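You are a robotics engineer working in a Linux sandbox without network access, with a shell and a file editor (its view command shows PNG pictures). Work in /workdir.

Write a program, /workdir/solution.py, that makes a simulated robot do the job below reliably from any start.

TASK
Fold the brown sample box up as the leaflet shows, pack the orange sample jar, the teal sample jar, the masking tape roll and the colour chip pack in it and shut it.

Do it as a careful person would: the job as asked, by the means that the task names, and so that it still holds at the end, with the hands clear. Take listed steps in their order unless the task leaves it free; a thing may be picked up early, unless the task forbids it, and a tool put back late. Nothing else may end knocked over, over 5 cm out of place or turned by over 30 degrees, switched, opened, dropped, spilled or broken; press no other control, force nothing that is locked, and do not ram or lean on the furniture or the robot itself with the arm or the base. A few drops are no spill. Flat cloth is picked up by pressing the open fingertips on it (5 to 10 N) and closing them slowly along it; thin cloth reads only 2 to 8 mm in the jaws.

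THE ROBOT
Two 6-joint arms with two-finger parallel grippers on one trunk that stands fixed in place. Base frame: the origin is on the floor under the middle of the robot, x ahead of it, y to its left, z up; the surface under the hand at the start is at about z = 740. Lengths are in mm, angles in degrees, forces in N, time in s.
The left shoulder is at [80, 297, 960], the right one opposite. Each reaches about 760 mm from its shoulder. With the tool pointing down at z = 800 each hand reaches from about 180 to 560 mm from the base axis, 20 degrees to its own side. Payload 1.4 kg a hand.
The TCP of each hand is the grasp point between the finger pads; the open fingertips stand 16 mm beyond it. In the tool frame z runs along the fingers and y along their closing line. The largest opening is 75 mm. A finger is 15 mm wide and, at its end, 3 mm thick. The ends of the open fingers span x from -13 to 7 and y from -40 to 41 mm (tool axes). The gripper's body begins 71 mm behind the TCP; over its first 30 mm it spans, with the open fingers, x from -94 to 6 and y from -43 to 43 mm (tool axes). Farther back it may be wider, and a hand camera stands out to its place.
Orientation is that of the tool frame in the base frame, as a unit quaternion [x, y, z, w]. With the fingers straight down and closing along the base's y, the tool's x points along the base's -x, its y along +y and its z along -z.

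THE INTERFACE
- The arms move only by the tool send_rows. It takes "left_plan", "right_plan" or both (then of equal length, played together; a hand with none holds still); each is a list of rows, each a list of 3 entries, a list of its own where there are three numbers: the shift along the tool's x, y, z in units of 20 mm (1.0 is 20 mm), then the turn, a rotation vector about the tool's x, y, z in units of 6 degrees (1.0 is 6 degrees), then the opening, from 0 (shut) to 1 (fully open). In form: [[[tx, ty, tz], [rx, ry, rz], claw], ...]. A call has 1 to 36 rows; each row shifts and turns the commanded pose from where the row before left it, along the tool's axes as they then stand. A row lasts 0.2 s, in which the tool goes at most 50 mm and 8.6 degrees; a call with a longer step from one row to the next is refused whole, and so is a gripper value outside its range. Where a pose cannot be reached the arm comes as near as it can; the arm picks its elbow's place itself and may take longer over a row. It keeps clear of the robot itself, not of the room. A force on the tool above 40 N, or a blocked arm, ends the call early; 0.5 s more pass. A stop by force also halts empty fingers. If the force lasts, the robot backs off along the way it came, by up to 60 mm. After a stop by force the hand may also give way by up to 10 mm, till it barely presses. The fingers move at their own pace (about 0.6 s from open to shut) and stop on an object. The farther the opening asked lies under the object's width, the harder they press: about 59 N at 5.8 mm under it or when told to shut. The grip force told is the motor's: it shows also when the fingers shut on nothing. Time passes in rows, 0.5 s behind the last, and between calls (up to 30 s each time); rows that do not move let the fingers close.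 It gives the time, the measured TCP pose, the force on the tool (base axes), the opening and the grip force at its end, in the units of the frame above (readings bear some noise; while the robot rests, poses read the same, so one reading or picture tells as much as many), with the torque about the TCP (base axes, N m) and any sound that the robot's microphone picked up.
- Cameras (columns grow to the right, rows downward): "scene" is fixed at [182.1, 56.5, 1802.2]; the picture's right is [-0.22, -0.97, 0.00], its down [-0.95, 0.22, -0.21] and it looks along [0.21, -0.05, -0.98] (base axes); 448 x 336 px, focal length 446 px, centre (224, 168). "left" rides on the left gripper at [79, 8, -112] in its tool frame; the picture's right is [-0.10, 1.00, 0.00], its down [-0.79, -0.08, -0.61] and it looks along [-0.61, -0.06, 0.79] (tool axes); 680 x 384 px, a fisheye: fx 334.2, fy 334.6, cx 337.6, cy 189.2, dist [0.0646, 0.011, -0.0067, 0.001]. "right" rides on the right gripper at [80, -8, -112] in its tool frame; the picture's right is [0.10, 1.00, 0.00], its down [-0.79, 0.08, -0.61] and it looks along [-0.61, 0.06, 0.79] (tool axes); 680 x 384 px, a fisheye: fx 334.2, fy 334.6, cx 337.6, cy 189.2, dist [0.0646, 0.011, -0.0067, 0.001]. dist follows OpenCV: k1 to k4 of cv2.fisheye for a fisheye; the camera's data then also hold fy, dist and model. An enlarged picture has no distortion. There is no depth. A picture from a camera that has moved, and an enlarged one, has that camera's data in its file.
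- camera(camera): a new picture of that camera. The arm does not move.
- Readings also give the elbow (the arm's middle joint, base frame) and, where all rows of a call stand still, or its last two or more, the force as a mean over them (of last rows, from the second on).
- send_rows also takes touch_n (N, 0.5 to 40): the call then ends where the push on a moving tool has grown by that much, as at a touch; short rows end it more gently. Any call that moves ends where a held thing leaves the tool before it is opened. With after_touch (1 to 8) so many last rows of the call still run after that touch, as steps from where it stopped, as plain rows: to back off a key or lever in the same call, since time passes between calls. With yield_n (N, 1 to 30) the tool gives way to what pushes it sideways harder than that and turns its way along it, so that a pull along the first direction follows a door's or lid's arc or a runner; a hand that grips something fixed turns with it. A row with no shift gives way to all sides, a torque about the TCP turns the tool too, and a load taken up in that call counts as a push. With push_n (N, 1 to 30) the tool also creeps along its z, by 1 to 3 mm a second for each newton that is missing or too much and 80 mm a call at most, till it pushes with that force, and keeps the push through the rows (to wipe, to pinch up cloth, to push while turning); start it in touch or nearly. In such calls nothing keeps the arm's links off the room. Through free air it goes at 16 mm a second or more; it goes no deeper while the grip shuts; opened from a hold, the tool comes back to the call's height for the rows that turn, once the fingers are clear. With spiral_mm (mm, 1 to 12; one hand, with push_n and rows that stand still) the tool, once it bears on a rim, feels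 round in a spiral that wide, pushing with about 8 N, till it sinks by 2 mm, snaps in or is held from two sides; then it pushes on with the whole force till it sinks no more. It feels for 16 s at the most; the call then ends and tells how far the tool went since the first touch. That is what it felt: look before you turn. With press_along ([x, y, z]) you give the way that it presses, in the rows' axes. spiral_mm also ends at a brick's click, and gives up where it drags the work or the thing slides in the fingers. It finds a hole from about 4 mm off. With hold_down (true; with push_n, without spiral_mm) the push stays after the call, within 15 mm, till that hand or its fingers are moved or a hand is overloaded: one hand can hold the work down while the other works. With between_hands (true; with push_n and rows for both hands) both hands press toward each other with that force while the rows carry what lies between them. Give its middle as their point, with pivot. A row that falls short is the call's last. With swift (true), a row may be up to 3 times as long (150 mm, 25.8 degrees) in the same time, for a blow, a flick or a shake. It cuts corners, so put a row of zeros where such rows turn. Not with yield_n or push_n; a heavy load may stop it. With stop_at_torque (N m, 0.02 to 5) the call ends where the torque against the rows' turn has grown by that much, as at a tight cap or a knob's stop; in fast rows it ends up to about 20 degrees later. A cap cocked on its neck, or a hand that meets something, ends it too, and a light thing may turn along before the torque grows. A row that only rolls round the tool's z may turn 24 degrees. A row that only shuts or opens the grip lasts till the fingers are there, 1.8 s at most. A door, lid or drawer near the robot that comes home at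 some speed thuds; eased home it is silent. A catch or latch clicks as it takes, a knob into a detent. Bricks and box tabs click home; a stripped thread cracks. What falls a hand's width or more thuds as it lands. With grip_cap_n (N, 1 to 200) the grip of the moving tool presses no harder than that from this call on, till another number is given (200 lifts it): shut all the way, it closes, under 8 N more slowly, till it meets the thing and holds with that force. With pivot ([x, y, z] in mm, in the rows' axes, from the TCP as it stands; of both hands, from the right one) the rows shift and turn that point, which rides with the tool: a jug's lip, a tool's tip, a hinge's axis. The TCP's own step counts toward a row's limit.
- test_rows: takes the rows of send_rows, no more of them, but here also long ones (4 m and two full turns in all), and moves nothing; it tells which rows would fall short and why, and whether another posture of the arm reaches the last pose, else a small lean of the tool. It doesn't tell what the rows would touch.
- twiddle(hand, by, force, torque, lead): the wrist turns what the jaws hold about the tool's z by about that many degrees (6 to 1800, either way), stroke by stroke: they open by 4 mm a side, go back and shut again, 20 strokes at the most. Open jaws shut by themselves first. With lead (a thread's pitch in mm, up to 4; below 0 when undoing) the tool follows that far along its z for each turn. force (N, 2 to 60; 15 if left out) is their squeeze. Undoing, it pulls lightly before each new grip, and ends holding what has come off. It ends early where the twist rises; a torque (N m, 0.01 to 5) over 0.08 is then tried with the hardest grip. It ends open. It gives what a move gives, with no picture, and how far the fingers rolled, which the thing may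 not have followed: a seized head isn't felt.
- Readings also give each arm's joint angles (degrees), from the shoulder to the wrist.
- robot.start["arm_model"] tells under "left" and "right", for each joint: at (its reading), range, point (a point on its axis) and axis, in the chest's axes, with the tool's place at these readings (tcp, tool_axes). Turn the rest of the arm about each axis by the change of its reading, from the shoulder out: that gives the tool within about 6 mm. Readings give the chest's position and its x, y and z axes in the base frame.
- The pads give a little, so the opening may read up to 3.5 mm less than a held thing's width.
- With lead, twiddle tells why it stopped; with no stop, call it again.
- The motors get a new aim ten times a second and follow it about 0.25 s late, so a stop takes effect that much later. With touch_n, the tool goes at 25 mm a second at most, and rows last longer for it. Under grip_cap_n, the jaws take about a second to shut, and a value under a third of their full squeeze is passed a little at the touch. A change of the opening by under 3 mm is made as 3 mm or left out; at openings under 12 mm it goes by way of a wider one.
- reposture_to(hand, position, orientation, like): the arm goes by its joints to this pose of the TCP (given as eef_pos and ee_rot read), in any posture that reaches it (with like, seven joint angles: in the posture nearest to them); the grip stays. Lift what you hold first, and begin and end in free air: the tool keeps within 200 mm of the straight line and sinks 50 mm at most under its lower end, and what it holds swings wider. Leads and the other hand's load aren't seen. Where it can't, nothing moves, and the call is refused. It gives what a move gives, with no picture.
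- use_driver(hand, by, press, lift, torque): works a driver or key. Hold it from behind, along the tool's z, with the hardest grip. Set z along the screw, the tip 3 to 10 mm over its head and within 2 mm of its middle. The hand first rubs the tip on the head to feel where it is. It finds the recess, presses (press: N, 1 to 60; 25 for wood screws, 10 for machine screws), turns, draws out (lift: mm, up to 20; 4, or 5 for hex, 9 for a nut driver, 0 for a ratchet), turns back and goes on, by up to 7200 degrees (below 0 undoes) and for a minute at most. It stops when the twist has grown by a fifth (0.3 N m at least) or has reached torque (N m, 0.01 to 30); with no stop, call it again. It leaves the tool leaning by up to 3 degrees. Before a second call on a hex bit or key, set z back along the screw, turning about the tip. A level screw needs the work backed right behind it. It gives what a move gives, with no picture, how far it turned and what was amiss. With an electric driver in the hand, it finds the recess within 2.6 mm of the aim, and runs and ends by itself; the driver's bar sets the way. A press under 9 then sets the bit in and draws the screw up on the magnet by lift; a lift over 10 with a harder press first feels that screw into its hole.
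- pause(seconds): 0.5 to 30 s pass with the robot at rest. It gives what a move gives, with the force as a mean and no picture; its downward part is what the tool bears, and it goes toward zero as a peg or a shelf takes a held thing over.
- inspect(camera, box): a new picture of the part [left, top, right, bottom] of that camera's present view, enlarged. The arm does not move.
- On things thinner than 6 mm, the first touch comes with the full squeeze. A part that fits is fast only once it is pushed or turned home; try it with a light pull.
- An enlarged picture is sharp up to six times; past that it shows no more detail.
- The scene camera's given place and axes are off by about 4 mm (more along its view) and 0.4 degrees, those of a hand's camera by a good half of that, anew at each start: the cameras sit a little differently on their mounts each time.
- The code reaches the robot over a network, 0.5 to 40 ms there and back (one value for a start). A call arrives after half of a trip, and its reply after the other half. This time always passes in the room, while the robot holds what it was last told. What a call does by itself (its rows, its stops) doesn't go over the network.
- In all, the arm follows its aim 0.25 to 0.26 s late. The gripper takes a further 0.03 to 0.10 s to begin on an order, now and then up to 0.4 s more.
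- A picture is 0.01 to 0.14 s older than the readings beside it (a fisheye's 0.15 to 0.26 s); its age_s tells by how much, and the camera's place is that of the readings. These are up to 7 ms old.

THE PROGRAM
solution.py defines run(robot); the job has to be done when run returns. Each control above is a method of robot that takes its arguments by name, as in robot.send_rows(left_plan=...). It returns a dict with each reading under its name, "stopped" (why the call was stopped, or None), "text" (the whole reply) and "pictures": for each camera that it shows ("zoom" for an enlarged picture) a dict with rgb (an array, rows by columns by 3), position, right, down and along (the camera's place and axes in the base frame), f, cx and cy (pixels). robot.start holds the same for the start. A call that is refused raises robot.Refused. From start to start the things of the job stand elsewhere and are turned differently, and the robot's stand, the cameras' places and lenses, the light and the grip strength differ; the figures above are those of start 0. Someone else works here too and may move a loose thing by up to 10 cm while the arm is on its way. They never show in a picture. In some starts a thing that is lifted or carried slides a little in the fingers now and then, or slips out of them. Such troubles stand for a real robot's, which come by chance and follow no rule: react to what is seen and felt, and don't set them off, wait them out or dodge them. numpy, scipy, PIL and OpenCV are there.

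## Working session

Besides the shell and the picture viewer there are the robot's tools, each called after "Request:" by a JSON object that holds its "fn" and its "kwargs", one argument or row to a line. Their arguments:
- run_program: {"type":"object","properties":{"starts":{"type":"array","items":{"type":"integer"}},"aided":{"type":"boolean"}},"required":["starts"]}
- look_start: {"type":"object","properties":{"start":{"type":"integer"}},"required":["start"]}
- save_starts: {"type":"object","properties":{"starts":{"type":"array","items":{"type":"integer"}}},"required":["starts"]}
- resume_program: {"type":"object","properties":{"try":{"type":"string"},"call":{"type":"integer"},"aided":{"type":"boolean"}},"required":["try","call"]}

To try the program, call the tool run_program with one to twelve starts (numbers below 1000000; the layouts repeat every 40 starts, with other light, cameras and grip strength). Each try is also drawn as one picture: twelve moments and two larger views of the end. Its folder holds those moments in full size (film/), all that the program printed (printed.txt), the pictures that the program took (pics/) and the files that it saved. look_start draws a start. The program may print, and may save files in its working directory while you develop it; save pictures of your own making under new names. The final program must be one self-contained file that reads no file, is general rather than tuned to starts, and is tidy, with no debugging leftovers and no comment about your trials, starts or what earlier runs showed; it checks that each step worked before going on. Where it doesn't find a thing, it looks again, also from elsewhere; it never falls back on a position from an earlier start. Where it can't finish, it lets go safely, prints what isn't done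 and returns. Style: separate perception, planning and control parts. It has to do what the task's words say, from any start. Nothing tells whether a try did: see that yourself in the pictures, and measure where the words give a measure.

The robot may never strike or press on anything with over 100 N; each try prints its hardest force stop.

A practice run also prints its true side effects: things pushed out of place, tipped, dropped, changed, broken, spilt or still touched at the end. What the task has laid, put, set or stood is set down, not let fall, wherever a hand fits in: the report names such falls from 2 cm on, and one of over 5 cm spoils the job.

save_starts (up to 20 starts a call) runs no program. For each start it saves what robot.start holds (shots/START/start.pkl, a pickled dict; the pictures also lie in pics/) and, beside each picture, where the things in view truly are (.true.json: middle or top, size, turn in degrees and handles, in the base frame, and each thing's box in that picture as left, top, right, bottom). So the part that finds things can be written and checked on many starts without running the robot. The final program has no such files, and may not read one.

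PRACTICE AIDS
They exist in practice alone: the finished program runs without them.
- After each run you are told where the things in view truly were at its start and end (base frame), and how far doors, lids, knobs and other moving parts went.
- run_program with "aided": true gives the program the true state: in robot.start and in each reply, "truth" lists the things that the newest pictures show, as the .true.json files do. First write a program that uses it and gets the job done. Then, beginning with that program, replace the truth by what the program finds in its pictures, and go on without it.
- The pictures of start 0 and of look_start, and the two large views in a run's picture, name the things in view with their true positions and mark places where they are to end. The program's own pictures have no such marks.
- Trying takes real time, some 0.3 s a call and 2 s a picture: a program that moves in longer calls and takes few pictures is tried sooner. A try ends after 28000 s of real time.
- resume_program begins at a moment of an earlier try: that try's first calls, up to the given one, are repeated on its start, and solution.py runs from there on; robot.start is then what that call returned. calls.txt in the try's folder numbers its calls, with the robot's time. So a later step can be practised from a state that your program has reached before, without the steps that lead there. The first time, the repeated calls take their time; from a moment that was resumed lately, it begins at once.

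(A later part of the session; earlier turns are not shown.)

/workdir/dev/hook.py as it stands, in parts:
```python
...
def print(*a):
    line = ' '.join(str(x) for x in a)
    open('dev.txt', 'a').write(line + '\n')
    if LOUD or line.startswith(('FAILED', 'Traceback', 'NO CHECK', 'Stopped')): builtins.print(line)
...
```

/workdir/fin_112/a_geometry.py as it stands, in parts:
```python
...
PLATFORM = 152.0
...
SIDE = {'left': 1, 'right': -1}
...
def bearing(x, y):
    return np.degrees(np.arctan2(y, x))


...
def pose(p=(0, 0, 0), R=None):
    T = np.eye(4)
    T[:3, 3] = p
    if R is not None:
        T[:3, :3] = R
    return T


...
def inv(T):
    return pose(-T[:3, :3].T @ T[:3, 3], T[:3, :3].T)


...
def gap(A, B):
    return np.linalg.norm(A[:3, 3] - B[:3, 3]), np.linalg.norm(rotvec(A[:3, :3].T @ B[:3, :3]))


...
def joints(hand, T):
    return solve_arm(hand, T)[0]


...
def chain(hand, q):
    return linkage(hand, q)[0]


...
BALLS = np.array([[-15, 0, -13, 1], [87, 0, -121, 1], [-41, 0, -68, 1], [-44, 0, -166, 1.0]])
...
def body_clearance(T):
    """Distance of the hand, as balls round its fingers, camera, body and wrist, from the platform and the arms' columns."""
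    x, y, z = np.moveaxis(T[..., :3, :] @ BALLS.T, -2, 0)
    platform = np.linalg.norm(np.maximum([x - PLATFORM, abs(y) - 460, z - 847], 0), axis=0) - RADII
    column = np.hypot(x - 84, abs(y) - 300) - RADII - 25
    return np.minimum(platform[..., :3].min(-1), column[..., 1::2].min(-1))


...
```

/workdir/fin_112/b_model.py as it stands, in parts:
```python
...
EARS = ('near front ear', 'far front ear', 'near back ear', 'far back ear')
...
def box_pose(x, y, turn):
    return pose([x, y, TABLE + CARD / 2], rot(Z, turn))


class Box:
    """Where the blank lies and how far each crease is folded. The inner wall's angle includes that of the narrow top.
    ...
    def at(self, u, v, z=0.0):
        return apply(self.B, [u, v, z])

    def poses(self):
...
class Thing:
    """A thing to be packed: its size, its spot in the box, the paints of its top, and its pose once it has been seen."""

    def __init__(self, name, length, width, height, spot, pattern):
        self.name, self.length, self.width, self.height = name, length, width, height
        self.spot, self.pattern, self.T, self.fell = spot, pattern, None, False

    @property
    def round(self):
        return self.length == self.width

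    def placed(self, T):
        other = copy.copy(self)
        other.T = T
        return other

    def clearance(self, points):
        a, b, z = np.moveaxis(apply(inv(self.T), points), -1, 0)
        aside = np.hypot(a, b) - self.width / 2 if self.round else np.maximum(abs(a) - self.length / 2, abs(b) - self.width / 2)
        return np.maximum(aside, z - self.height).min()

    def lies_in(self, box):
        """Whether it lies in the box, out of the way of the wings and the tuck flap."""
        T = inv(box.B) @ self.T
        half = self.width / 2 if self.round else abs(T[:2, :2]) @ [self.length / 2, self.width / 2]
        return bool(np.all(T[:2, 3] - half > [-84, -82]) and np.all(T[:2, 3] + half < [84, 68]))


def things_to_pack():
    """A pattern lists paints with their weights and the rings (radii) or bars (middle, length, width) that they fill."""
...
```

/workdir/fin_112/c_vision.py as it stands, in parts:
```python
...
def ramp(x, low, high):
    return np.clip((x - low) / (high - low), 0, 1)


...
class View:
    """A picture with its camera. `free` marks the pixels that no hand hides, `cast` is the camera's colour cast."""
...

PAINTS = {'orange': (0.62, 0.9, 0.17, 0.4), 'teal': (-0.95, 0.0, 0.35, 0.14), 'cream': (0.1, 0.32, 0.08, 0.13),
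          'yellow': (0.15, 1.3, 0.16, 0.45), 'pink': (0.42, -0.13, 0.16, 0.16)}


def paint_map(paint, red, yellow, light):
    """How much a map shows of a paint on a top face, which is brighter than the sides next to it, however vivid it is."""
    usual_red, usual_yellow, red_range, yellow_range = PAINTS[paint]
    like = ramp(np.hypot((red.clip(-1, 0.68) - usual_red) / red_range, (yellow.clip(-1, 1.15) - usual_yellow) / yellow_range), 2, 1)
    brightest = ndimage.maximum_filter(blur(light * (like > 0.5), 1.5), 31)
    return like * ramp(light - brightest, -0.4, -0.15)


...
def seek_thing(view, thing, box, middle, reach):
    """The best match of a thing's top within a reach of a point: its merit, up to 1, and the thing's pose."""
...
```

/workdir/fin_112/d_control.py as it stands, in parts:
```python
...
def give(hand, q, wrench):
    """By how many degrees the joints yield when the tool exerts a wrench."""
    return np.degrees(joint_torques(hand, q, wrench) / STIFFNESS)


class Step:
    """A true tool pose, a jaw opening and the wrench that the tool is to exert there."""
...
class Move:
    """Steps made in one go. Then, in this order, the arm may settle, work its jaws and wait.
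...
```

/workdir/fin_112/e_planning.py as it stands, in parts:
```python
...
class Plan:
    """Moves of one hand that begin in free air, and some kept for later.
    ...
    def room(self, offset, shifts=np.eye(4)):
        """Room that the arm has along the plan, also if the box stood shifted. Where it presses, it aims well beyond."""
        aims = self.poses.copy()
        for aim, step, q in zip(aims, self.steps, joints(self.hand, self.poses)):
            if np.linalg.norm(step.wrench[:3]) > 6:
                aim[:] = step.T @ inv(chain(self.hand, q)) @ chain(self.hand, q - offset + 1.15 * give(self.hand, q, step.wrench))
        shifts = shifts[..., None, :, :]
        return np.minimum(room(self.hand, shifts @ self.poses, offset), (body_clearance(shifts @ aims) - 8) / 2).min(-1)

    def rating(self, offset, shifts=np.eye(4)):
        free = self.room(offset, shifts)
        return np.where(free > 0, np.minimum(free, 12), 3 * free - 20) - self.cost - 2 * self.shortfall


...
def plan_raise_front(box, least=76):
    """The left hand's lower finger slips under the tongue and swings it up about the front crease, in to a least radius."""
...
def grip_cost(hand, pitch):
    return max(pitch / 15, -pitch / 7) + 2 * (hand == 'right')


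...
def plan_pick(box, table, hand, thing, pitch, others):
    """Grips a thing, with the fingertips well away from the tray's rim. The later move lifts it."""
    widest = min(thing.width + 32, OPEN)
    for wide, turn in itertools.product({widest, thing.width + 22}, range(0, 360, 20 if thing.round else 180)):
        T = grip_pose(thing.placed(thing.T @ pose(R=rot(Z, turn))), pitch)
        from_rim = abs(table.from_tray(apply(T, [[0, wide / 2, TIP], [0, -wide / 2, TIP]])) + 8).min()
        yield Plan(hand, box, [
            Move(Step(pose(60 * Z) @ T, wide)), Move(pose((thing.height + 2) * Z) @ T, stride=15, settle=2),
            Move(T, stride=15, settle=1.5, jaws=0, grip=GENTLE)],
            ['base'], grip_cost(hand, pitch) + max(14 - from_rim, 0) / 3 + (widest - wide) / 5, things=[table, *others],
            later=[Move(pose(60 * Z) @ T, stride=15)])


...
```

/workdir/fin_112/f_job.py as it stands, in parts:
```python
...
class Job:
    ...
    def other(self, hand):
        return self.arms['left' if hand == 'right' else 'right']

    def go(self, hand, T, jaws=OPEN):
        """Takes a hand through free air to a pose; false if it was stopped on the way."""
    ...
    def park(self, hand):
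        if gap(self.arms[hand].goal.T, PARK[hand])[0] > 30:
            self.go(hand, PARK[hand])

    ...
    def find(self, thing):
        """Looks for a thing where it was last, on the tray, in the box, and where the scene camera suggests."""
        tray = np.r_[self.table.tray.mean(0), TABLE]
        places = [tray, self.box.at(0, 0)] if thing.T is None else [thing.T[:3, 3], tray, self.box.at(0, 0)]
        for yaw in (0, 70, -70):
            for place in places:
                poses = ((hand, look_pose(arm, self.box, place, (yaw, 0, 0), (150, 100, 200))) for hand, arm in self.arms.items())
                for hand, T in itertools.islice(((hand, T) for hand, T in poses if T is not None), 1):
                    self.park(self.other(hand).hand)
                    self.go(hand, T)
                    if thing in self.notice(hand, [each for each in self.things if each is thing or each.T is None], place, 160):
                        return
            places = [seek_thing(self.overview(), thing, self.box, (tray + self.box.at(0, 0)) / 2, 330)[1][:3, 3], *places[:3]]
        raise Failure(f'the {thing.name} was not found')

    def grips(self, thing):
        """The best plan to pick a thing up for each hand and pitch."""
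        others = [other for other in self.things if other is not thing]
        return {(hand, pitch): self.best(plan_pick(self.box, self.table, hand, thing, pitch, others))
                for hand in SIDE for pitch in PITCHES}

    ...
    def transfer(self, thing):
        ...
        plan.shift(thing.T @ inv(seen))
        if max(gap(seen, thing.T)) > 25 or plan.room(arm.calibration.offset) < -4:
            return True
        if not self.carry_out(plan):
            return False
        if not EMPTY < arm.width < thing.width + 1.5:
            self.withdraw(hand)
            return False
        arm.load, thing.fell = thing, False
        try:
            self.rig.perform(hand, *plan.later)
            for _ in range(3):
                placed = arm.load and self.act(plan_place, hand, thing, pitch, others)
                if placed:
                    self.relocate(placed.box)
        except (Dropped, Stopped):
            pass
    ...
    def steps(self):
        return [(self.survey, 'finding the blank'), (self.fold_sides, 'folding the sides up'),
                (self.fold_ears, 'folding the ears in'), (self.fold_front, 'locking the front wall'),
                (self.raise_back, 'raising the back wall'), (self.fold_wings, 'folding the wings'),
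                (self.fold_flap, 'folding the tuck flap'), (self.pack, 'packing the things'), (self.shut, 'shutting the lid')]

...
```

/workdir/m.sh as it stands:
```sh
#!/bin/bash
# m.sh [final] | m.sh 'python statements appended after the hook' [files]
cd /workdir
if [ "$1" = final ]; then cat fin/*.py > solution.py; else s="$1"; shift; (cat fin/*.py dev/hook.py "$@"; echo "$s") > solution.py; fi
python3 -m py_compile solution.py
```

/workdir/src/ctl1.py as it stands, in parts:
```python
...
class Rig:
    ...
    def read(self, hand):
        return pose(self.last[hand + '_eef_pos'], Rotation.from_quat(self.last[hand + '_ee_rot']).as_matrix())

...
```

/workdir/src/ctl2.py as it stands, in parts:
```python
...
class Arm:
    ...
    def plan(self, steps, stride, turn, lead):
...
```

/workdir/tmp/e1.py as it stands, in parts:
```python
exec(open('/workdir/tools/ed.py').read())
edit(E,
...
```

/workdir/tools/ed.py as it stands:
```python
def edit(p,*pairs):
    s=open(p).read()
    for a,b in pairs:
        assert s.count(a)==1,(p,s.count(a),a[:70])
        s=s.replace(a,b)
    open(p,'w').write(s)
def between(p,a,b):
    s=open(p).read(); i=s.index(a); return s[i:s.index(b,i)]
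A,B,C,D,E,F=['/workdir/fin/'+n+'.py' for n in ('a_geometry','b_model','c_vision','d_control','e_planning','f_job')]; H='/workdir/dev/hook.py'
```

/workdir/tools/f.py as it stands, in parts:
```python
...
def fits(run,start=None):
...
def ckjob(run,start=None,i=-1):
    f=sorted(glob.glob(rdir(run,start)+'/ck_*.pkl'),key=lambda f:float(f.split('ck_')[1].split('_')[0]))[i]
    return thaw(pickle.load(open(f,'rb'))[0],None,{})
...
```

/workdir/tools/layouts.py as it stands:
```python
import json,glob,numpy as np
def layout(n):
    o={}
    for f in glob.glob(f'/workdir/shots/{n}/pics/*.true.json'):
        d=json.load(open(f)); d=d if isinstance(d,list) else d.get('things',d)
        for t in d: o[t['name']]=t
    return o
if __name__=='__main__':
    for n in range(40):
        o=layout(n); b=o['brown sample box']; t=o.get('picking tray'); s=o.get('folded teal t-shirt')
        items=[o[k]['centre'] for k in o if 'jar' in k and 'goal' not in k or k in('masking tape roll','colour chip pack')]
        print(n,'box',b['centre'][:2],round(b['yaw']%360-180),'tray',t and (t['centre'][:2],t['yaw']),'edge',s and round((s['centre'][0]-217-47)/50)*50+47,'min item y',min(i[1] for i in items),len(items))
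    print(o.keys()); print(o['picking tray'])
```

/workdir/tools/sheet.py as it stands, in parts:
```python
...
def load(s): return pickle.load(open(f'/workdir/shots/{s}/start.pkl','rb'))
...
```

```bash
cd /workdir; for d in runs/11[012]_*; do echo -n "$(basename $d):$(grep -c reposture $d/calls.txt) "; done; echo; cat dev/hook.py | head -150
```

```text
110_start401:11 110_start405:8 110_start409:12 110_start412:8 110_start414:9 110_start416:8 110_start420:3 110_start424:6 110_start427:12 110_start431:8 110_start435:13 110_start439:6 111_start440:11 111_start442:6 111_start444:4 111_start446:6 111_start448:4 111_start453:11 111_start455:9 111_start458:4 111_start465:5 111_start466:7 111_start474:9 111_start476:13 112_start483:7 112_start487:9 112_start490:8 112_start491:17 112_start497:8 112_start499:8 112_start501:6 112_start502:9 112_start503:13 112_start508:8 112_start510:8 112_start513:12 


# ======================= DEV HOOK (not part of the final program)
import pickle, glob, os, time, traceback
np.set_printoptions(precision=1, suppress=True, linewidth=220)
import builtins
def print(*a):
    line = ' '.join(str(x) for x in a)
    open('dev.txt', 'a').write(line + '\n')
    if LOUD or line.startswith(('FAILED', 'Traceback', 'NO CHECK', 'Stopped')): builtins.print(line)
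LOUD = False
TRUTH = {}; CALLS = [0]; LOG = []; NOW = [0.0]; CUR = {}; FITS = []
_NAMES = {'right side': 'near', 'left side': 'far', 'front wall': 'front', 'wall top': 'top', 'inner wall': 'inner', 'back wall': 'back', 'lid': 'lid', 'tuck flap': 'flap'}
def myname(n): return _NAMES.get(n) or n.replace('right', 'near').replace('left', 'far').replace('lid wing', 'wing').replace('lid ', '')
def short(n): return ''.join(w[0] for w in n.split()) if ' ' in n else n
def true_angles(fresh=False):
    a = {myname(n): t['now'] for n, t in TRUTH.items() if 'now' in t and (not fresh or t['call'] == CALLS[0])}
    if 'inner' in a: a['TOP'] = a.pop('top', 0); a['inner'] += a['TOP']
    return a
def peek(label=''):
    job = CUR['job']; r = job.rig.call('camera', camera='scene')
    print(CALLS[0], 'peek', label, ' '.join('%s %.0f' % (short(n), a) for n, a in true_angles().items() if abs(a) > 2.5 and 'back ear' not in n), np.array(Box(true_box()).place).round())
def true_box():
    b = TRUTH['brown sample box']; return box_pose(*b['centre'][:2], b['yaw'] - 180)
_call = Rig.call
def call(self, control, **a):
    CALLS[0] += 1
    r = _call(self, control, **a)
    NOW[0] = r.get('t', NOW[0])
    for t in r.get('truth', []):
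        o = TRUTH.get(t['name'])
        if o and 'shirt' not in t['name'] and 'box' not in t['name'] and control == 'camera' and np.linalg.norm(np.subtract(o['centre'], t['centre'])) > 2.5: print('   **', CALLS[0], t['name'], o['centre'], t['centre'], t.get('tilt'))
    for t in r.get('truth', []): TRUTH[t['name'].replace('brown sample box ', '')] = dict(t, call=CALLS[0])
    if control in ('send_rows', 'reposture_to', 'pause'):
        for line in r['text'].split('\n'):
            if not line.startswith(('t:', 'left_', 'right_', 'chest', 'left joints', 'right joints', 'stops so far', 'force')) and line.strip():
                print('   !!', CALLS[0], line[:170].replace('; the commanded pose is now the measured one', ''))
    LOG.append(dict(n=CALLS[0], control=control, t=NOW[0], text=r['text'], arms={h: dict(at=x.at, goal=x.goal.T, wrench=x.goal.wrench, width=x.width, aim=x.aim, read=x.read, force=r.get(h + '_ft_force')) for h, x in self.arms.items()}))
    return r
Rig.call = call
def freeze(o):
    if isinstance(o, dict): return {k: freeze(v) for k, v in o.items()}
    if isinstance(o, list): return [freeze(v) for v in o]
    if type(o).__name__ in globals() and hasattr(o, '__dict__') and not isinstance(o, type):
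        return ('@', type(o).__name__, id(o), {k: freeze(v) for k, v in o.__dict__.items() if k != 'robot'})
    return o
def thaw(o, robot, seen):
    if isinstance(o, dict): return {k: thaw(v, robot, seen) for k, v in o.items()}
    if isinstance(o, list): return [thaw(v, robot, seen) for v in o]
    if isinstance(o, tuple) and len(o) == 4 and isinstance(o[0], str) and o[0] == '@':
        if o[2] not in seen:
            c = globals()[o[1]]; x = seen[o[2]] = c.__new__(c); x.__dict__.update(thaw(o[3], robot, seen))
            if o[1] == 'Rig': x.robot = robot
        return seen[o[2]]
    return o
def checkpoint(job, index):
    print('== CK', CALLS[0], 't %.0f' % NOW[0], 'next', job.steps()[index][0].__name__ if index < len(job.steps()) else 'end', 'real %.0f' % (time.time() - T0))
    pickle.dump((freeze(job), TRUTH, CALLS[0], index), open('ck_%.1f_%d.pkl' % (NOW[0], CALLS[0]), 'wb'))
_look = Rig.look
def look(self, hand):
    v = _look(self, hand); CUR['view'] = v; CUR['n'] = CALLS[0]
    return v
Rig.look = look
def remember(kind, args, fit=None):
    v = CUR['view']
    if KEEP:
        with open('fits.pkl', 'ab') as f: pickle.dump([dict(kind=kind, n=CUR['n'], view=freeze(v) if not FITS or FITS[-1] != CUR['n'] else None, args=freeze(list(args)), fit=freeze(fit), truth=(true_box(), true_angles()) if 'brown sample box' in TRUTH else None)], f)
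    FITS.append(CUR['n'])
def errs(box):
    if 'brown sample box' not in TRUTH: return np.array(box.place)
    return np.array(box.place) - Box(true_box()).place
_locate = Sight.locate
def locate(self, box, loose, ranges, earlier=(), held=False):
    fit = _locate(self, box, loose, ranges, earlier, held); tr = true_angles(); remember('locate', (box, list(loose), dict(ranges)), fit)
    print(CALLS[0], ' see' + '+' * len(earlier), '%.2f' % fit.share(), '' if fit.firm else 'WEAK', 'R' * fit.box.rocked, np.array(fit.box.place).round(), 'err', errs(fit.box).round(),
          ' '.join('%s %.0f/%.0f' % (short(n), fit.box.angles[n], tr.get(n, np.nan)) + '?' * int(fit.spread(n) > 3 or fit.share(n) < 0.5) for n in loose))
    return fit
Sight.locate = locate
_flat = Sight.locate_flat
def flat(self, box, wide):
    fit = _flat(self, box, wide); remember('flat', (box, wide), fit)
    E = inv(box.B) @ fit.box.B
    if fit.share() < 0.7 or VERBOSE: print(CALLS[0], ' flat' + 'W' * wide, '%.2f' % fit.share(), 'miss', E[:3, 3], rotvec(E[:3, :3]), 'sd', np.sqrt(np.diag(fit.covariance))[:6])
    return fit
Sight.locate_flat = flat
_align = Sight.align
def align(self, box):
    fit = _align(self, box)
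    remember('align', (box,), fit); E = inv(box.B) @ fit.box.B
    CUR['align'] = 'al %.2f/%d %s' % (fit.share(), len(fit.found), np.r_[E[:3, 3], rotvec(E[:3, :3])[2]])
    if fit.share() <= 0.55: print(CALLS[0], CUR['align'])
    return fit
Sight.align = align
_cal = Job.calibrate
def cal(self, hand, *a):
    r = _cal(self, hand, *a); c = self.arms[hand].calibration
    print(CALLS[0], 'cal', hand, len(c.samples), c.numbers, 'cast', (100 * c.cast).round(), 'err', errs(self.box)); return r
Job.calibrate = cal
_act = Job.act
def act(self, planner, *a, **k):
    n = CALLS[0]; r = _act(self, planner, *a, **k); p = CUR['plan']
    print('%d-%d' % (n, CALLS[0]), planner.__name__[5:], *[np.array(Box(x).place).round() if isinstance(x, np.ndarray) and x.shape == (4, 4) else x for x in a if not hasattr(x, '__dict__') and not isinstance(x, list)], 'room %.0f cost %.0f' % (p.room(self.arms[p.hand].calibration.offset), p.cost + 2 * p.shortfall), CUR.get('align'), '' if r else 'STOPPED')
    return r
Job.act = act
_notice = Job.notice
_seek = seek_thing
def seek_thing(view, thing, box, middle, reach):
    m, T = _seek(view, thing, box, middle, reach); t = TRUTH.get(thing.name)
    remember('thing', (thing, box, middle, reach), (m, T))
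    print(CALLS[0], ' thing', thing.name[:6], '%.2f' % m, T[:2, 3].round(), t and T[:2, 3] - t['centre'][:2], t and t.get('tilt'), 'uv', apply(inv(box.B), T[:3, 3])[:2].round())
    return m, T
_carry_out = Job.carry_out
def carry_out(self, plan):
    r = _carry_out(self, plan)
    if plan.things or plan.later and len(plan.later) == 2: print(CALLS[0], ' did', plan.hand, 'rating %.0f' % self.rating(plan), 'tilt %.0f' % np.degrees(np.arccos(-plan.poses[0][2, 2])), 'w', self.arms[plan.hand].width)
    return r
Job.carry_out = carry_out
Box.flap_tip = lambda self: apply(inv(self.B) @ self.poses()['flap'], [0, PANELS['flap'][3][0][1], 0])
_watch = Job.watch_wedge
def watch(self):
    r = _watch(self); t = Box(true_box(), {k: x for k, x in true_angles().items() if k in HINGES}) if 'brown sample box' in TRUTH else self.box
    print('     flap', self.box.flap_tip()[1:], 'true', t.flap_tip()[1:], 'L', r, 'back %.0f' % t.angles['back'])
    return r
Job.watch_wedge = watch
_dip = Job.dip_flap
def dip(self, dips):
    n = CALLS[0]
    try: _dip(self, dips)
    finally: print(CALLS[0], 'dips', (CALLS[0] - n) // 2, 'lag %.1f' % self.arms['right'].lag)
Job.dip_flap = dip
_fail = Failure.__init__
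def fail(self, text):
    _fail(self, text)
    if type(self) is not Stopped: print(CALLS[0], 'RAISED', text)
Failure.__init__ = fail
_stand = Job.stand
def stand(self, forecast, name, *a):
    n = CALLS[0]; _stand(self, forecast, name, *a)
    if CALLS[0] > n and 'index' in CUR: self.rig.call('pause', seconds=0.5); checkpoint(self, CUR['index'])
Job.stand = stand
_best = Job.best
def best(self, plans):
    CUR['plan'] = _best(self, plans); return CUR['plan']
Job.best = best
_table = Table.__init__
def table(self, views):
    pickle.dump(freeze(views), open('table.pkl', 'wb'))
    _table(self, views); t = TRUTH.get('picking tray')
    print('table edge', self.edge, 'right', self.right, 'tray', self.tray.mean(0), np.linalg.norm(self.tray[1:3] - self.tray[:2], axis=1), t and t['centre'])
Table.__init__ = table
```

```bash
cd /workdir; cat > solution.py <<'E'
def run(robot):
    print(robot.start['text'])
E
sed -n '/^40[5-9] /p' runs/112_start491/calls.txt
```

```text
405 889.7 s send_rows
406 891.1 s pause
407 891.1 s camera
408 891.9 s send_rows
409 892.8 s send_rows
```

Request:
{"fn": "resume_program", "kwargs": {
  "try": "112_start491",
  "call": 438
}}

```text
start 491: the program ran to its end; ended at 958 s after 0 calls; force stops 1, the hardest at 43 N; side effects: sample box is still touched; picture: runs/113_start491/film.png
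truly, at the start (base frame, mm): brown sample box middle [372.0, -251.0, 741.0], turned -177.0 degrees; orange sample jar middle [351.0, 112.0, 759.0], turned -86.0 degrees; brown sample box inside top [372.0, -252.0, 743.0], turned -177.0 degrees; teal sample jar middle [357.0, 36.0, 759.0], turned -86.0 degrees; masking tape roll middle [441.0, 117.0, 753.0], turned -176.0 degrees; colour chip pack middle [447.0, 41.0, 753.0], turned -86.0 degrees; brown sample box right front ear middle [248.0, -145.0, 741.0], turned to -0.0 degrees (shut 90.0, open 0.0); brown sample box front wall middle [365.0, -138.0, 741.0], turned to -0.0 degrees (shut 90.0, open 0.0); brown sample box wall top middle [364.0, -108.0, 741.0], turned to -0.0 degrees (shut 90.0, open 0.0); folded teal t-shirt middle [414.0, 328.0, 792.0], turned -90.0 degrees; brown sample box inner wall middle [362.0, -78.0, 741.0], turned to -0.0 degrees (shut 90.0, open 0.0); brown sample box right side middle [254.0, -257.0, 741.0], turned to 0.0 degrees (shut 90.0, open 0.0); folded teal t-shirt middle [427.0, 327.0, 771.0], turned -89.0 degrees; folded teal t-shirt middle [418.0, 330.0, 750.0], turned -91.0 degrees; brown sample box left front ear middle [483.0, -132.0, 741.0], turned to -0.0 degrees (shut 90.0, open 0.0); brown sample box left side middle [490.0, -244.0, 741.0], turned to 0.0 degrees (shut 90.0, open 0.0)
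truly, at the end (base frame, mm): brown sample box middle [324.0, -301.0, 741.0], turned -170.0 degrees; orange sample jar middle [351.0, 112.0, 759.0], turned -86.0 degrees; brown sample box inside top [324.0, -302.0, 743.0], turned -170.0 degrees; teal sample jar middle [357.0, 36.0, 759.0], turned -86.0 degrees; masking tape roll middle [441.0, 117.0, 753.0], turned -176.0 degrees; colour chip pack middle [447.0, 41.0, 753.0], turned -86.0 degrees; brown sample box inner wall middle [295.0, -132.0, 750.0], turned to 19.1 degrees (shut 90.0, open 0.0); brown sample box right back ear middle [278.0, -395.0, 767.0], turned to 86.1 degrees (shut 90.0, open 0.0); brown sample box back wall middle [343.0, -412.0, 741.0], turned to 0.0 degrees (shut 90.0, open 0.0); brown sample box wall top middle [300.0, -160.0, 742.0], turned to 0.1 degrees (shut 90.0, open 0.0); brown sample box left back ear middle [401.0, -374.0, 769.0], turned to 85.1 degrees (shut 90.0, open 0.0); brown sample box right side middle [235.0, -316.0, 768.0], turned to 91.7 degrees (shut 90.0, open 0.0); brown sample box front wall middle [305.0, -189.0, 742.0], turned to 0.0 degrees (shut 90.0, open 0.0); brown sample box left side middle [415.0, -285.0, 768.0], turned to 87.6 degrees (shut 90.0, open 0.0); brown sample box right front ear middle [249.0, -228.0, 767.0], turned to 87.9 degrees (shut 90.0, open 0.0); brown sample box left front ear middle [372.0, -206.0, 769.0], turned to 86.4 degrees (shut 90.0, open 0.0)
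truly, parts that move: brown sample box right front ear turns from 90 (shut) to 0 (open) degrees: -0 at the start, -60 to 147.6 on the way, 87.9 at the end; brown sample box front wall turns from 90 (shut) to 0 (open) degrees: -0 at the start, -0.2 to 1.1 on the way, 0 at the end; brown sample box wall top turns from 90 (shut) to 0 (open) degrees: -0 at the start, -0.6 to 3.8 on the way, 0.1 at the end; brown sample box inner wall turns from 90 (shut) to 0 (open) degrees: -0 at the start, -0 to 45.2 on the way, 19.1 at the end; brown sample box right side turns from 90 (shut) to 0 (open) degrees: 0 at the start, 0 to 155.4 on the way, 91.7 at the end; brown sample box left front ear turns from 90 (shut) to 0 (open) degrees: -0 at the start, -24.8 to 145.5 on the way, 86.4 at the end; brown sample box left side turns from 90 (shut) to 0 (open) degrees: 0 at the start, 0 to 146.7 on the way, 87.6 at the end; brown sample box right back ear turns from 90 (shut) to 0 (open) degrees: 0 at the start, -59.9 to 145.2 on the way, 86.1 at the end
t: 958.0
left_eef_pos: [275.3, -118.8, 803.1]
left_ee_rot: [-0.083, 0.907, -0.412, 0.043]
left_ft_force: [0.1, 0.8, 1.5]
left_torque: [0.06, 0.02, -0.03]
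left_width: 54.0
left_finger_force: 0.1
left_joint angles: [50.8, 36.2, 0.0, 123.2, -24.7, 69.3, 70.0]
left_elbow: [171.1, 163.9, 1172.9]
left hand out of reach, approached as far as the arm can: row 2 (row 2: the arm would meet the robot's body; short by 4.0 mm and 0.0 degrees)
right_eef_pos: [314.3, -359.9, 760.9]
right_ee_rot: [-0.101, 0.989, 0.098, -0.054]
right_ft_force: [2.0, -0.2, 21.9]
right_torque: [-0.01, -0.28, 0.01]
right_width: 0.0
right_finger_force: 35.2
right_joint angles: [-14.3, 34.6, 0.0, 116.3, 38.9, 81.6, -26.7]
right_elbow: [225.0, -342.0, 1177.2]
left joints allow a turn about the tool's z of: [0.0, -40.0]
chest position: [-0.2, 0.3, 960.2]
chest axes: [[1.0, 0.0, 0.0002], [0.0, 1.0, -0.0003], [-0.0002, 0.0003, 1.0]]
stops so far: 1, the hardest at 43 N
```

```bash
cd /workdir; cp solution_112.py solution.py
```

```text
(no output)
```

```bash
cd /workdir; cat > tmp/g2.py <<'E'
exec(open('tools/f.py').read())
T=pose([275.3,-118.8,803.1],Rotation.from_quat([-0.083,0.907,-0.412,0.043]).as_matrix())
print(PLATFORM, body_clearance(T), (T[:3]@BALLS.T).T, 'pitch',np.degrees(np.arcsin(T[0,2])))
for dz in (-5,-10,-20): print(dz, body_clearance(pose([0,0,dz])@T))
box=Box(box_pose(324,-301,10),dict(near=90,far=88,inner=19,**dict.fromkeys(EARS,86)))
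for p in plan_raise_front(box): print(p.cost,p.room(np.zeros(6)),body_clearance(p.poses).round(), p.poses[1][:3,3], np.degrees(np.arcsin(p.poses[1][0,2])))
E
python3 tmp/g2.py; grep -h "would meet" runs/11[01]_*/dev.txt | cut -c1-170 | head -30; grep -n "def choose_place" -A48 fin/e_planning.py
```

```text
152.0 13.188334645364506 [[ 288.1 -106.4  811.8]
 [ 172.1  -45.5  881.8]
 [ 305.6  -60.9  848.2]
 [ 294.3   12.1  912.6]] pitch 8.408432060411315
-5 8.947731964671128
-10 4.927678043350898
-20 -2.0269943957092487
0.0 -9.093704714285492 [ 16. -10.  -6.  -2.   6.  16.  24.  34.  42.  49.  54.  57.  58.  57.  57.  52.  42.  60.  69.] [ 286.4 -103.9  776.2] 16.973684639250486
2.0 2.267050881773077 [37. 13. 17. 22. 29. 38. 46. 55. 63. 69. 74. 77. 79. 78. 77. 72. 63. 78. 86.] [ 289.1 -103.2  776.4] 7.053022130283184
2.0 -17.358840413804543 [ -2. -27. -22. -22. -15.  -5.   4.  14.  22.  29.  34.  37.  38.  37.  37.  32.  22.  43.  53.] [ 283.9 -104.9  775.7] 26.885363617881364
   !! 611 right hand out of reach, approached as far as the arm can: row 9 (row 9: the arm would meet the robot's body; short by 3.0 mm and 4.0 degrees)
   !! 8 right hand out of reach, approached as far as the arm can: row 17 (row 17: the arm would meet the robot's body; short by 3.0 mm and 5.0 degrees)
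139:def choose_place(box, table, now, soon, arms, turnable):
140-    """A better place for the box if the tasks to be done now call for one, with an eye to those that come soon."""
141-    def trespass(shifts):
142-        corners = (box.changed(back=0) if box.rocked else box).corners()
143-        low = corners[corners[:, 2] < TABLE + 45]
144-        return np.max([table.edge + 3 - moved(corners[:4], shifts)[..., 0].min(1), table.right + 10 - moved(corners, shifts)[..., 1].min(1),
145-                       table.trespass(moved(np.r_[low, (low + np.roll(low, 1, 0)) / 2], shifts))], 0).clip(0)
146-
147-    now, stay = [list(plans) for plans in now], np.eye(4)[None]
148-    present = (rate_places(box, table, now, arms, stay) - trespass(stay) / 2)[0]
149-    if present > 7:
150-        return None
151-    turns = np.arange(-30, 31, 5) if turnable else box.place[2:]
152-    places = np.array(list(itertools.product(np.arange(300, 540, 10), np.arange(-340, -40, 10), turns)))
153-    shifts = np.array([box_pose(*place) for place in places]) @ inv(box.B)
154-    outside = trespass(shifts)
155-    places, shifts, outside = (column[outside < outside.min() + 10] for column in (places, shifts, outside))
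156-    rating = rate_places(box, table, now, arms, shifts) - outside / 2
157-    outlook = rate_places(box, table, [list(plans) for plans in soon], arms, shifts).clip(-30, 9)
158-    change = abs(places - box.place)
159-    best = np.argmax(rating + 0.3 * outlook - change @ [0.01, 0.01, 0.03])
160-    return box_pose(*places[best]) if rating[best] > present + 3 and np.any(change[best] > [5, 5, 2]) else None
161-
162-
163-def plan_drag(box, B, hand='right'):
164-    """Both fingertips press on the blank and slide it over the table; that cannot turn it."""
165-    shift, press = B[:3, 3] - box.B[:3, 3], 14
166-    slide = 0.62 * press * shift / (np.linalg.norm(shift) + 3)
167-    spots = ((0, 0), (-25, -25), (-25, 25)) if hand == 'right' else ((0, -10), (0, 40), (0, 110), (0, 165))
168-    for spot, yaw, lean in itertools.product(spots, (0, 90, 180, -90), (0, 20)):
169-        point = box.at(*spot, CARD / 2)
170-        R = box.B[:3, :3] @ rot(Z, yaw) @ DOWN
171-        R = max((R @ rot(Y, way * lean) for way in (1, -1)), key=lambda R: R[:, 2] @ outward(hand, point))
172-        first, last = tip_pose(point, R), tip_pose(point + shift, R)
173-        pushed = lambda T, force, dwell=0: Step(T, None, force - press * Z, apply(T, TIP * Z), dwell=dwell)
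174-        yield Plan(hand, box, [
175-            Move(Step(pose(65 * Z) @ first, 60)),
176-            Move(pose(4 * Z) @ first, settle=2),
177-            Move(pushed(first, 0), lead=0),
178-            Move(pushed(first, slide), pushed(last, slide, 2), stride=12),
179-            Move(pushed(last, 0), last, pose(65 * Z) @ last)], list(PANELS), cost=lean / 5 + max(spot[1] - 25, 0) / 30)
180-
181-
182-def plan_lift_cloth(box, spot):
183-    """Pinches up a cloth that lies on the blank. The later moves lay it down again, a little farther from the blank."""
184-    for yaw, lean in itertools.product((0, 25, -25), (0, 12, 24, 32, 40)):
185-        T = leant('right', tip_pose(spot, rot(Z, yaw + bearing(*outward('right', spot)[:2])) @ DOWN), lean)
186-        above = lambda height, aside=0: pose(height * Z + aside * box.B[:3, 0]) @ T
187-        yield Plan('right', box, [
```

```bash
cd /workdir; cat > tmp/g3.py <<'E'
exec(open('tools/f.py').read())
q=np.array([10,20,100,10,80,10.]); t=time.time()
for i in range(1000): chain('left',q)
print('chain ms',time.time()-t)
for d in sorted(glob.glob('runs/11[01]_*')):
    L=pickle.load(open(d+'/log.pkl','rb')); o=[]
    for h in SIDE:
        rows=[(body_clearance(r['arms'][h]['aim']),body_clearance(r['arms'][h]['goal']),r['n']) for r in L if r['control']=='send_rows']
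        a=np.array(rows); near=a[a[:,1]<60]
        o.append('%s min aim %5.1f (goal %5.1f @%4d) diff %5.1f'%(h[0],*min(rows),np.median(near[:,0]-near[:,1]) if len(near) else 0))
    print(d[-3:],*o,sep=' | ')
E
python3 tmp/g3.py; sed -n 1,41p fin/e_planning.py; sed -n 118,138p fin/e_planning.py
```

```text
chain ms 0.14249634742736816
401 | l min aim  34.0 (goal  35.0 @ 366) diff   8.5 | r min aim  37.3 (goal 173.7 @ 980) diff  13.7
405 | l min aim  32.7 (goal 113.8 @  78) diff 134.4 | r min aim  37.7 (goal  40.9 @ 475) diff  13.3
409 | l min aim  35.5 (goal  44.1 @ 423) diff   2.1 | r min aim  33.5 (goal  44.5 @ 900) diff  54.7
412 | l min aim  47.5 (goal 113.8 @ 384) diff  59.1 | r min aim  27.5 (goal 135.4 @ 363) diff  53.6
414 | l min aim  48.5 (goal  68.6 @ 483) diff   0.7 | r min aim  24.7 (goal 155.1 @ 953) diff   6.4
416 | l min aim  34.6 (goal  47.3 @ 416) diff   1.1 | r min aim  32.1 (goal  41.0 @ 580) diff  16.0
420 | l min aim  31.8 (goal  33.0 @  65) diff   3.3 | r min aim  25.9 (goal  26.2 @ 411) diff   5.5
424 | l min aim  17.8 (goal  41.1 @ 497) diff -10.1 | r min aim  18.8 (goal  30.0 @ 565) diff   3.9
427 | l min aim  35.4 (goal  51.5 @ 395) diff  -5.0 | r min aim  36.3 (goal 104.1 @ 614) diff  13.0
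431 | l min aim  27.8 (goal  43.1 @ 407) diff  -2.4 | r min aim  23.9 (goal  38.9 @ 646) diff   5.3
435 | l min aim  20.8 (goal 113.8 @  75) diff  51.9 | r min aim  31.8 (goal  43.3 @ 651) diff   8.0
439 | l min aim  36.0 (goal  53.9 @ 408) diff  -7.2 | r min aim  21.3 (goal 268.7 @ 158) diff  20.3
440 | l min aim  39.8 (goal  59.8 @ 521) diff  -6.4 | r min aim  22.4 (goal 136.2 @ 930) diff   2.3
442 | l min aim  34.0 (goal  56.0 @ 447) diff  -8.0 | r min aim  33.5 (goal  32.1 @ 528) diff   5.8
444 | l min aim  33.7 (goal 210.0 @  76) diff  -2.9 | r min aim  18.2 (goal 153.8 @ 843) diff  67.8
446 | l min aim  28.0 (goal  36.6 @ 705) diff   3.9 | r min aim  23.3 (goal  28.0 @ 472) diff  -2.8
448 | l min aim  35.8 (goal  51.6 @ 419) diff  -4.5 | r min aim  19.8 (goal  98.5 @ 662) diff   3.2
453 | l min aim  41.4 (goal  51.7 @ 405) diff   2.6 | r min aim  -2.8 (goal  32.4 @  15) diff  11.8
455 | l min aim  42.1 (goal 113.8 @ 435) diff   2.3 | r min aim  35.3 (goal  52.5 @ 157) diff   9.5
458 | l min aim  26.8 (goal  27.5 @ 325) diff  -2.3 | r min aim  24.5 (goal  85.9 @ 204) diff   6.3
465 | l min aim  22.3 (goal 113.8 @ 333) diff  -6.4 | r min aim  18.6 (goal 200.4 @ 171) diff  76.5
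466 | l min aim  38.2 (goal  43.9 @ 342) diff  43.1 | r min aim  29.1 (goal  27.2 @ 441) diff  12.0
474 | l min aim  30.1 (goal 113.8 @  77) diff   1.4 | r min aim  40.0 (goal  79.8 @ 686) diff   9.1
476 | l min aim  25.8 (goal  24.3 @ 489) diff  -1.1 | r min aim  34.1 (goal  34.1 @ 665) diff  11.2


# ---------------------------------------------------------------- planning: the hand's way through the room

PARK = {'left': pose([270, 450, 1000], rot(Y, -15) @ DOWN), 'right': pose([250, -520, 1020], rot(Y, -15) @ DOWN)}


def outward(hand, point):
    """Level direction from an arm's shoulder to a point."""
    return unit([point[0] - 60, point[1] - 300 * SIDE[hand], 0])


def leant(hand, T, lean):
    """The pose with its fingers pointing farther away from the shoulder, their tips kept."""
    tip = apply(T, [0, 0, TIP])
    return about(tip, np.cross(outward(hand, tip), Z), lean) @ T


def eased(hand, T):
    """The pose, leant as far as reaching it takes."""
    return next((leant(hand, T, lean) for lean in range(0, 50, 2) if solve_arm(hand, leant(hand, T, lean))[1] > 2), T)


def route(arm, box, T, jaws):
    """A move through free air to a pose, high enough to pass the box."""
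    hand, A = arm.hand, arm.goal.T
    for clear in (90, 140, 190, 240, 290):
        up, over = (eased(hand, pose([*P[:2, 3], max(P[2, 3], TABLE + TIP + clear)], P[:3, :3])) for P in (A, T))
        first, last = joints(hand, up), joints(hand, over)
        across = []
        for s in np.linspace(0, 1, int(abs(last - first).max() / 8) + 3)[1:]:
            across.append(chain(hand, (1 - s) * first + s * last))
            across[-1][2, 3] = max(across[-1][2, 3], (1 - s) * up[2, 3] + s * over[2, 3])
        swept = [hand_points(blend(P, Q, s), OPEN) for P, Q in zip([up, *across], across) for s in (0.25, 0.5, 0.75, 1)]
        if box.clearance(np.array(swept)) > 12:
            break
    steps = [Step(up, dwell=int(up[2, 3] > A[2, 3] + 5))] + [Step(P, jaws) for P in across]
    steps[-1].dwell = 1
    return Move(*steps, Step(eased(hand, T), dwell=1), stride=35, turn=8)


            continue
        view.T = T @ arm.calibration.mount
        J = Marks(view, box, every=3).jacobian()
        doubt = np.sqrt(weights @ np.diag(np.linalg.inv(2 * J.T @ J + prior)))
        found.append((doubt + 0.001 * abs(joints(hand, T) - joints(hand, arm.goal.T)).max(), T))
    return [T for _, T in sorted(found, key=lambda entry: entry[0])]


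def rate_places(box, table, tasks, arms, shifts):
    """How well the arms could do all of some tasks, each a list of plans, if the box were shifted in given ways."""
    rating = np.full(len(shifts), 12.0)
    for plans in tasks:
        low = moved(plans[0].footprint(), shifts)
        contacts = [step.contact for step in plans[0].steps if step.contact is not None and step.wrench[2] < -5]
        pressed = moved(np.array([box.at(0, 0), *contacts, *plans[0].feet]), shifts)
        trespass = np.max([table.edge + 20 - pressed[..., 0].min(1), 12 - abs(low[..., 0].min(1) - table.edge),
                           table.trespass(low), 45 - table.from_cloth(low).min(1)], 0).clip(0)
        rating = np.minimum(rating, np.max([plan.rating(arms[plan.hand].calibration.offset, shifts) for plan in plans], 0) - trespass / 2)
    return rating
```

```bash
cd /workdir; cat > tmp/ed114.py <<'X'
exec(open('/workdir/tools/ed.py').read())
edit(B,('''    """A thing to be packed: its size, its spot in the box, the paints of its top, and its pose once it has been seen."""
''','''    """A thing to be packed: its size, its spot in the box, the paints of its top, and its pose once it has been seen.

    `missed` lists the poses from which a hand has gone for it in vain.
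    """
'''),
('self.spot, self.pattern, self.T, self.fell = spot, pattern, None, False','self.spot, self.pattern, self.T, self.fell, self.missed = spot, pattern, None, False, []'))
edit(C,('''PAINTS = {'orange': (0.62, 0.9, 0.17, 0.4), 'teal': (-0.95, 0.0, 0.35, 0.14), 'cream': (0.1, 0.32, 0.08, 0.13),
          'yellow': (0.15, 1.3, 0.16, 0.45), 'pink': (0.42, -0.13, 0.16, 0.16)}
''','''# The tints in which each paint shows (red, yellow and their ranges); orange turns pale where it mirrors a lamp.
PAINTS = {'orange': [(0.62, 0.9, 0.17, 0.4), (0.48, 0.36, 0.1, 0.15)], 'teal': [(-0.95, 0.0, 0.35, 0.14)],
          'cream': [(0.1, 0.32, 0.08, 0.13)], 'yellow': [(0.15, 1.3, 0.16, 0.45)], 'pink': [(0.42, -0.13, 0.16, 0.16)]}
'''),
('''    usual_red, usual_yellow, red_range, yellow_range = PAINTS[paint]
    like = ramp(np.hypot((red.clip(-1, 0.68) - usual_red) / red_range, (yellow.clip(-1, 1.15) - usual_yellow) / yellow_range), 2, 1)
''','''    red, yellow = red.clip(-1, 0.68), yellow.clip(-1, 1.15)
    like = ramp(np.min([np.hypot((red - usual_red) / red_range, (yellow - usual_yellow) / yellow_range)
                        for usual_red, usual_yellow, red_range, yellow_range in PAINTS[paint]], 0), 2, 1)
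'''))
edit(E,('''        """Room that the arm has along the plan, also if the box stood shifted. Where it presses, it aims well beyond."""
        aims = self.poses.copy()
        for aim, step, q in zip(aims, self.steps, joints(self.hand, self.poses)):
            if np.linalg.norm(step.wrench[:3]) > 6:
                aim[:] = step.T @ inv(chain(self.hand, q)) @ chain(self.hand, q - offset + 1.15 * give(self.hand, q, step.wrench))
''','''        """Room that the arm has along the plan, also if the box stood shifted.

        The robot guards its body by the poses aimed at, which lie off the true ones by the joints' offsets and give.
        """
        aims = self.poses.copy()
        for aim, step, q in zip(aims, self.steps, joints(self.hand, self.poses)):
            lead = 1.15 * give(self.hand, q, step.wrench) if np.linalg.norm(step.wrench[:3]) > 6 else 0
            aim[:] = aim @ inv(chain(self.hand, q)) @ chain(self.hand, q - offset + lead)
'''),
('''    """Grips a thing, with the fingertips well away from the tray's rim. The later move lifts it."""''',
 '''    """Grips a thing, with the fingertips well away from the tray's rim, and after a miss from another side. The later move lifts it."""'''),
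('''        yield Plan(hand, box, [
            Move(Step(pose(60 * Z) @ T, wide))''','''        misses = sum(gap(T, missed)[1] < 50 for missed in thing.missed)
        cost = grip_cost(hand, pitch) + max(14 - from_rim, 0) / 3 + (widest - wide) / 5 + 4 * misses
        yield Plan(hand, box, [
            Move(Step(pose(60 * Z) @ T, wide))'''),
('''            ['base'], grip_cost(hand, pitch) + max(14 - from_rim, 0) / 3 + (widest - wide) / 5, things=[table, *others],
            later=[Move(pose(60 * Z) @ T, stride=15)])''','''            ['base'], cost, things=[table, *others], later=[Move(pose(60 * Z) @ T, stride=15)])'''))
edit(F,('''        self.park(self.other(hand).hand)
        if not (self.go(hand, plan.steps[0].T''','''        self.park(self.other(hand).hand)
        thing.missed.append(plan.steps[0].T)
        if not (self.go(hand, plan.steps[0].T'''),
('arm.load, thing.fell = thing, False','arm.load, thing.fell, thing.missed = thing, False, []'))
X
python3 tmp/ed114.py; diff -r fin fin_112 | grep -c '^[<>]'
cat > tmp/g4.py <<'X'
exec(open('tools/f.py').read())
Thing.missed=()
NEW=PAINTS['orange']; OLD=NEW[:1]
def both(*a):
    o=[]
    for p in (OLD,NEW):
        PAINTS['orange']=p; o.append(seek_thing(*a))
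    return o
jar=things_to_pack()[0]
for n in (832,839,845):
    f=glob.glob(f'runs/112_start497/pics/{n}_*.png')[0]; p=json.load(open(f[:-4]+'.json')); p['rgb']=cv2.imread(f)[...,::-1].copy()
    print(n,[(round(float(m),2),T[:2,3]) for m,T in both(View(p),jar,Box(box_pose(370,-96,0)),np.array([310,225,740.]),50)])
for d in sorted(glob.glob('runs/11[01]_*')):
    o=[]; worst=[0,0]; F=fits(d[5:8],d[9:]); where=None
    for f in F:
        if f['kind']=='thing' and f['args'][0].name[0]=='o':
            (a,A),(b,B)=both(f['view'],*f['args']); o.append('%.0f>%.0f'%(100*a,100*b)+'!%.0f'%gap(A,B)[0]*int(gap(A,B)[0]>1.6))
            if where is None and a>0.55: where,first=A,f['n']
    for f in [f for f in F if f['kind']=='locate' and f['n']<first][::3]:
        for i,(m,T) in enumerate(both(f['view'],jar,f['fit'].box,f['fit'].box.at(0,0),160)):
            if gap(T,where)[0]>40: worst[i]=max(worst[i],m)
    print(d[-3:],*o,'| false %.2f>%.2f'%tuple(worst))
X
time python3 tmp/g4.py
```

```text
36
832 [(0.48, array([302.8, 226.8])), (0.91, array([299.8, 228.2]))]
839 [(0.42, array([302.8, 229.8])), (0.91, array([299.8, 229.8]))]
845 [(0.42, array([302.8, 229.8])), (0.92, array([301.2, 229.8]))]
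401 99>99 69>66 76>75 84>84 | false 0.20>0.20
405 99>100 99>99 100>100 77>77 | false 0.17>0.18
409 100>100 99>99 99>98 49>49 | false 0.27>0.27
412 98>100 100>100 100>99 98>96!2 | false 0.19>0.22
414 100>100 94>93 83>82 66>67!2 | false 0.19>0.18
416 99>99 98>99 94>92 98>97!2 | false 0.21>0.21
420 98>100 66>65 70>70 74>72 | false 0.26>0.26
424 100>100 100>100 100>99 84>83 | false 0.18>0.20
427 100>100 97>96 98>97 80>81 | false 0.17>0.17
431 100>100 99>99 99>98 92>91 | false 0.22>0.22
435 98>100 100>100 99>99 50>49 | false 0.19>0.19
439 100>100 99>100 98>97!2 34>32 | false 0.18>0.18
440 100>99 93>93 98>96 99>98 | false 0.22>0.22
442 100>100 93>93 99>98 34>35 | false 0.21>0.22
444 100>100 95>97 97>96 41>41 | false 0.22>0.22
446 100>100 93>92!2 98>97!2 99>98 | false 0.17>0.17
448 99>100 99>99 99>98 96>95 | false 0.19>0.19
453 100>100 99>99!2 99>98 43>44 | false 0.20>0.20
455 100>100 99>99 100>98 91>90 | false 0.21>0.23
458 99>100 99>99 98>97 66>67 | false 0.21>0.20
465 100>100 100>99 100>100 96>95 80>81 | false 0.21>0.20
466 99>100 97>96 100>99 100>100 | false 0.17>0.17
474 99>100 99>100!2 100>99 74>74 | false 0.21>0.21
476 100>100 99>99 94>94 91>91 | false 0.21>0.21
real	0m29.341s
user	0m26.189s
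sys	0m3.001s
```

```bash
cd /workdir; ./m.sh final; cp solution.py solution_114.py; rm -rf fin_114; cp -r fin fin_114; awk 'length>140' solution.py | wc -l; grep -c "DEV HOOK" solution.py; python3 - <<'E'
exec(open('/workdir/tools/f.py').read())
job=ckjob('111','start474',-3)
for t in job.things: t.missed=[]
F=[f for f in fits('111','start474') if f['kind']=='thing']
for t in job.things: t.T=next(f['fit'][1] for f in F if f['args'][0].name==t.name and f['fit'][0]>0.55)
for t in (job.things[0],job.things[3]):
    for i in range(4):
        t0=time.time(); g=job.grips(t); k=max(g,key=lambda k:job.rating(g[k])); T=g[k].steps[0].T
        print(t.name,k,round(float(job.rating(g[k])),1),'yaw %.0f'%bearing(*T[:2,0]),'%.1fs'%(time.time()-t0)); t.missed.append(T)
E
```

```text
2
0
orange sample jar ('left', 0) 12.0 yaw -140 1.8s
orange sample jar ('left', 0) 12.0 yaw 60 1.9s
orange sample jar ('left', 0) 12.0 yaw 120 1.8s
orange sample jar ('left', 32) 9.9 yaw 160 1.9s
colour chip pack ('left', 26) 8.3 yaw -172 0.2s
colour chip pack ('left', 26) 4.3 yaw -172 0.2s
colour chip pack ('left', 26) 0.3 yaw -172 0.2s
colour chip pack ('left', 26) -3.7 yaw -172 0.2s
```

```bash
cd /workdir; awk 'length>138 {print FILENAME": "length": "$0}' fin/*.py; cat > tmp/ed115.py <<'X'
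exec(open('/workdir/tools/ed.py').read())
edit(E,('misses = sum(gap(T, missed)[1] < 50 for missed in thing.missed)','misses = sum(ramp(gap(T, missed)[1], 45, 0) for missed in thing.missed)'),
('(widest - wide) / 5 + 4 * misses','(widest - wide) / 5 + 5 * misses'),
('''"""Grips a thing, with the fingertips well away from the tray's rim, and after a miss from another side. The later move lifts it."""''',
 '''"""Grips a thing, the fingertips well off the tray's rim; after a miss, from another side. The later move lifts it."""'''))
X
python3 tmp/ed115.py; python3 - <<'E'
exec(open('/workdir/tools/f.py').read())
for s in ('474','440'):
  job=ckjob('111','start'+s,-3)
  for t in job.things: t.missed=[]
  F=[f for f in fits('111','start'+s) if f['kind']=='thing']
  for t in job.things: t.T=next(f['fit'][1] for f in F if f['args'][0].name==t.name and f['fit'][0]>0.55)
  for t in (job.things[0],job.things[2],job.things[3]):
    o=[]
    for i in range(5):
        g=job.grips(t); k=max(g,key=lambda k:job.rating(g[k])); T=g[k].steps[0].T
        o.append('%s%d r%.1f yaw%.0f sf%.1f'%(k[0][0],k[1],job.rating(g[k]),bearing(*T[:2,0]),g[k].shortfall)); t.missed.append(T)
    print(t.name[:6],*o,sep=' | ')
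E
```

```text
fin/e_planning.py: 140:         return np.max([table.edge + 3 - moved(corners[:4], shifts)[..., 0].min(1), table.right + 10 - moved(corners, shifts)[..., 1].min(1),
fin/e_planning.py: 146:         yield Plan('right', box, moves, branch(name) + lineage(name)[1:2], cost + 4 * (short > 0) + short / 10, sprung_back(box, name, 90 + last))
fin/e_planning.py: 146:                    branch('front') + ['far', *EARS[:2]], abs(roll - 14) / 8 + pitch / 4, later=[ease, *presses, Move(T, pose(35 * Z) @ T, aside)])
orange | l0 r12.0 yaw-140 sf0.0 | l0 r12.0 yaw60 sf0.0 | l0 r12.0 yaw120 sf0.0 | l0 r11.4 yaw-100 sf0.0 | l0 r11.4 yaw160 sf0.0
maskin | l20 r10.7 yaw180 sf0.0 | l20 r10.7 yaw100 sf0.0 | l-10 r10.6 yaw60 sf0.0 | l20 r10.1 yaw-140 sf0.0 | l0 r9.9 yaw-80 sf0.0
colour | l26 r8.3 yaw-172 sf0.0 | l38 r3.8 yaw-172 sf0.0 | l26 r-0.3 yaw-172 sf0.0 | l38 r-4.8 yaw-172 sf0.0 | l26 r-9.0 yaw-172 sf0.0
orange | l0 r12.0 yaw80 sf0.0 | l0 r12.0 yaw140 sf0.0 | l0 r11.0 yaw180 sf0.0 | l20 r10.7 yaw-120 sf0.0 | l20 r10.1 yaw-80 sf0.0
maskin | l0 r12.0 yaw-100 sf0.0 | l0 r12.0 yaw80 sf0.0 | l0 r12.0 yaw140 sf0.0 | l0 r11.4 yaw180 sf0.0 | l20 r10.6 yaw-140 sf0.0
colour | l0 r12.0 yaw180 sf0.0 | l38 r8.7 yaw180 sf0.0 | l0 r6.2 yaw180 sf0.0 | l38 r2.9 yaw180 sf0.0 | l0 r0.4 yaw180 sf0.0
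```

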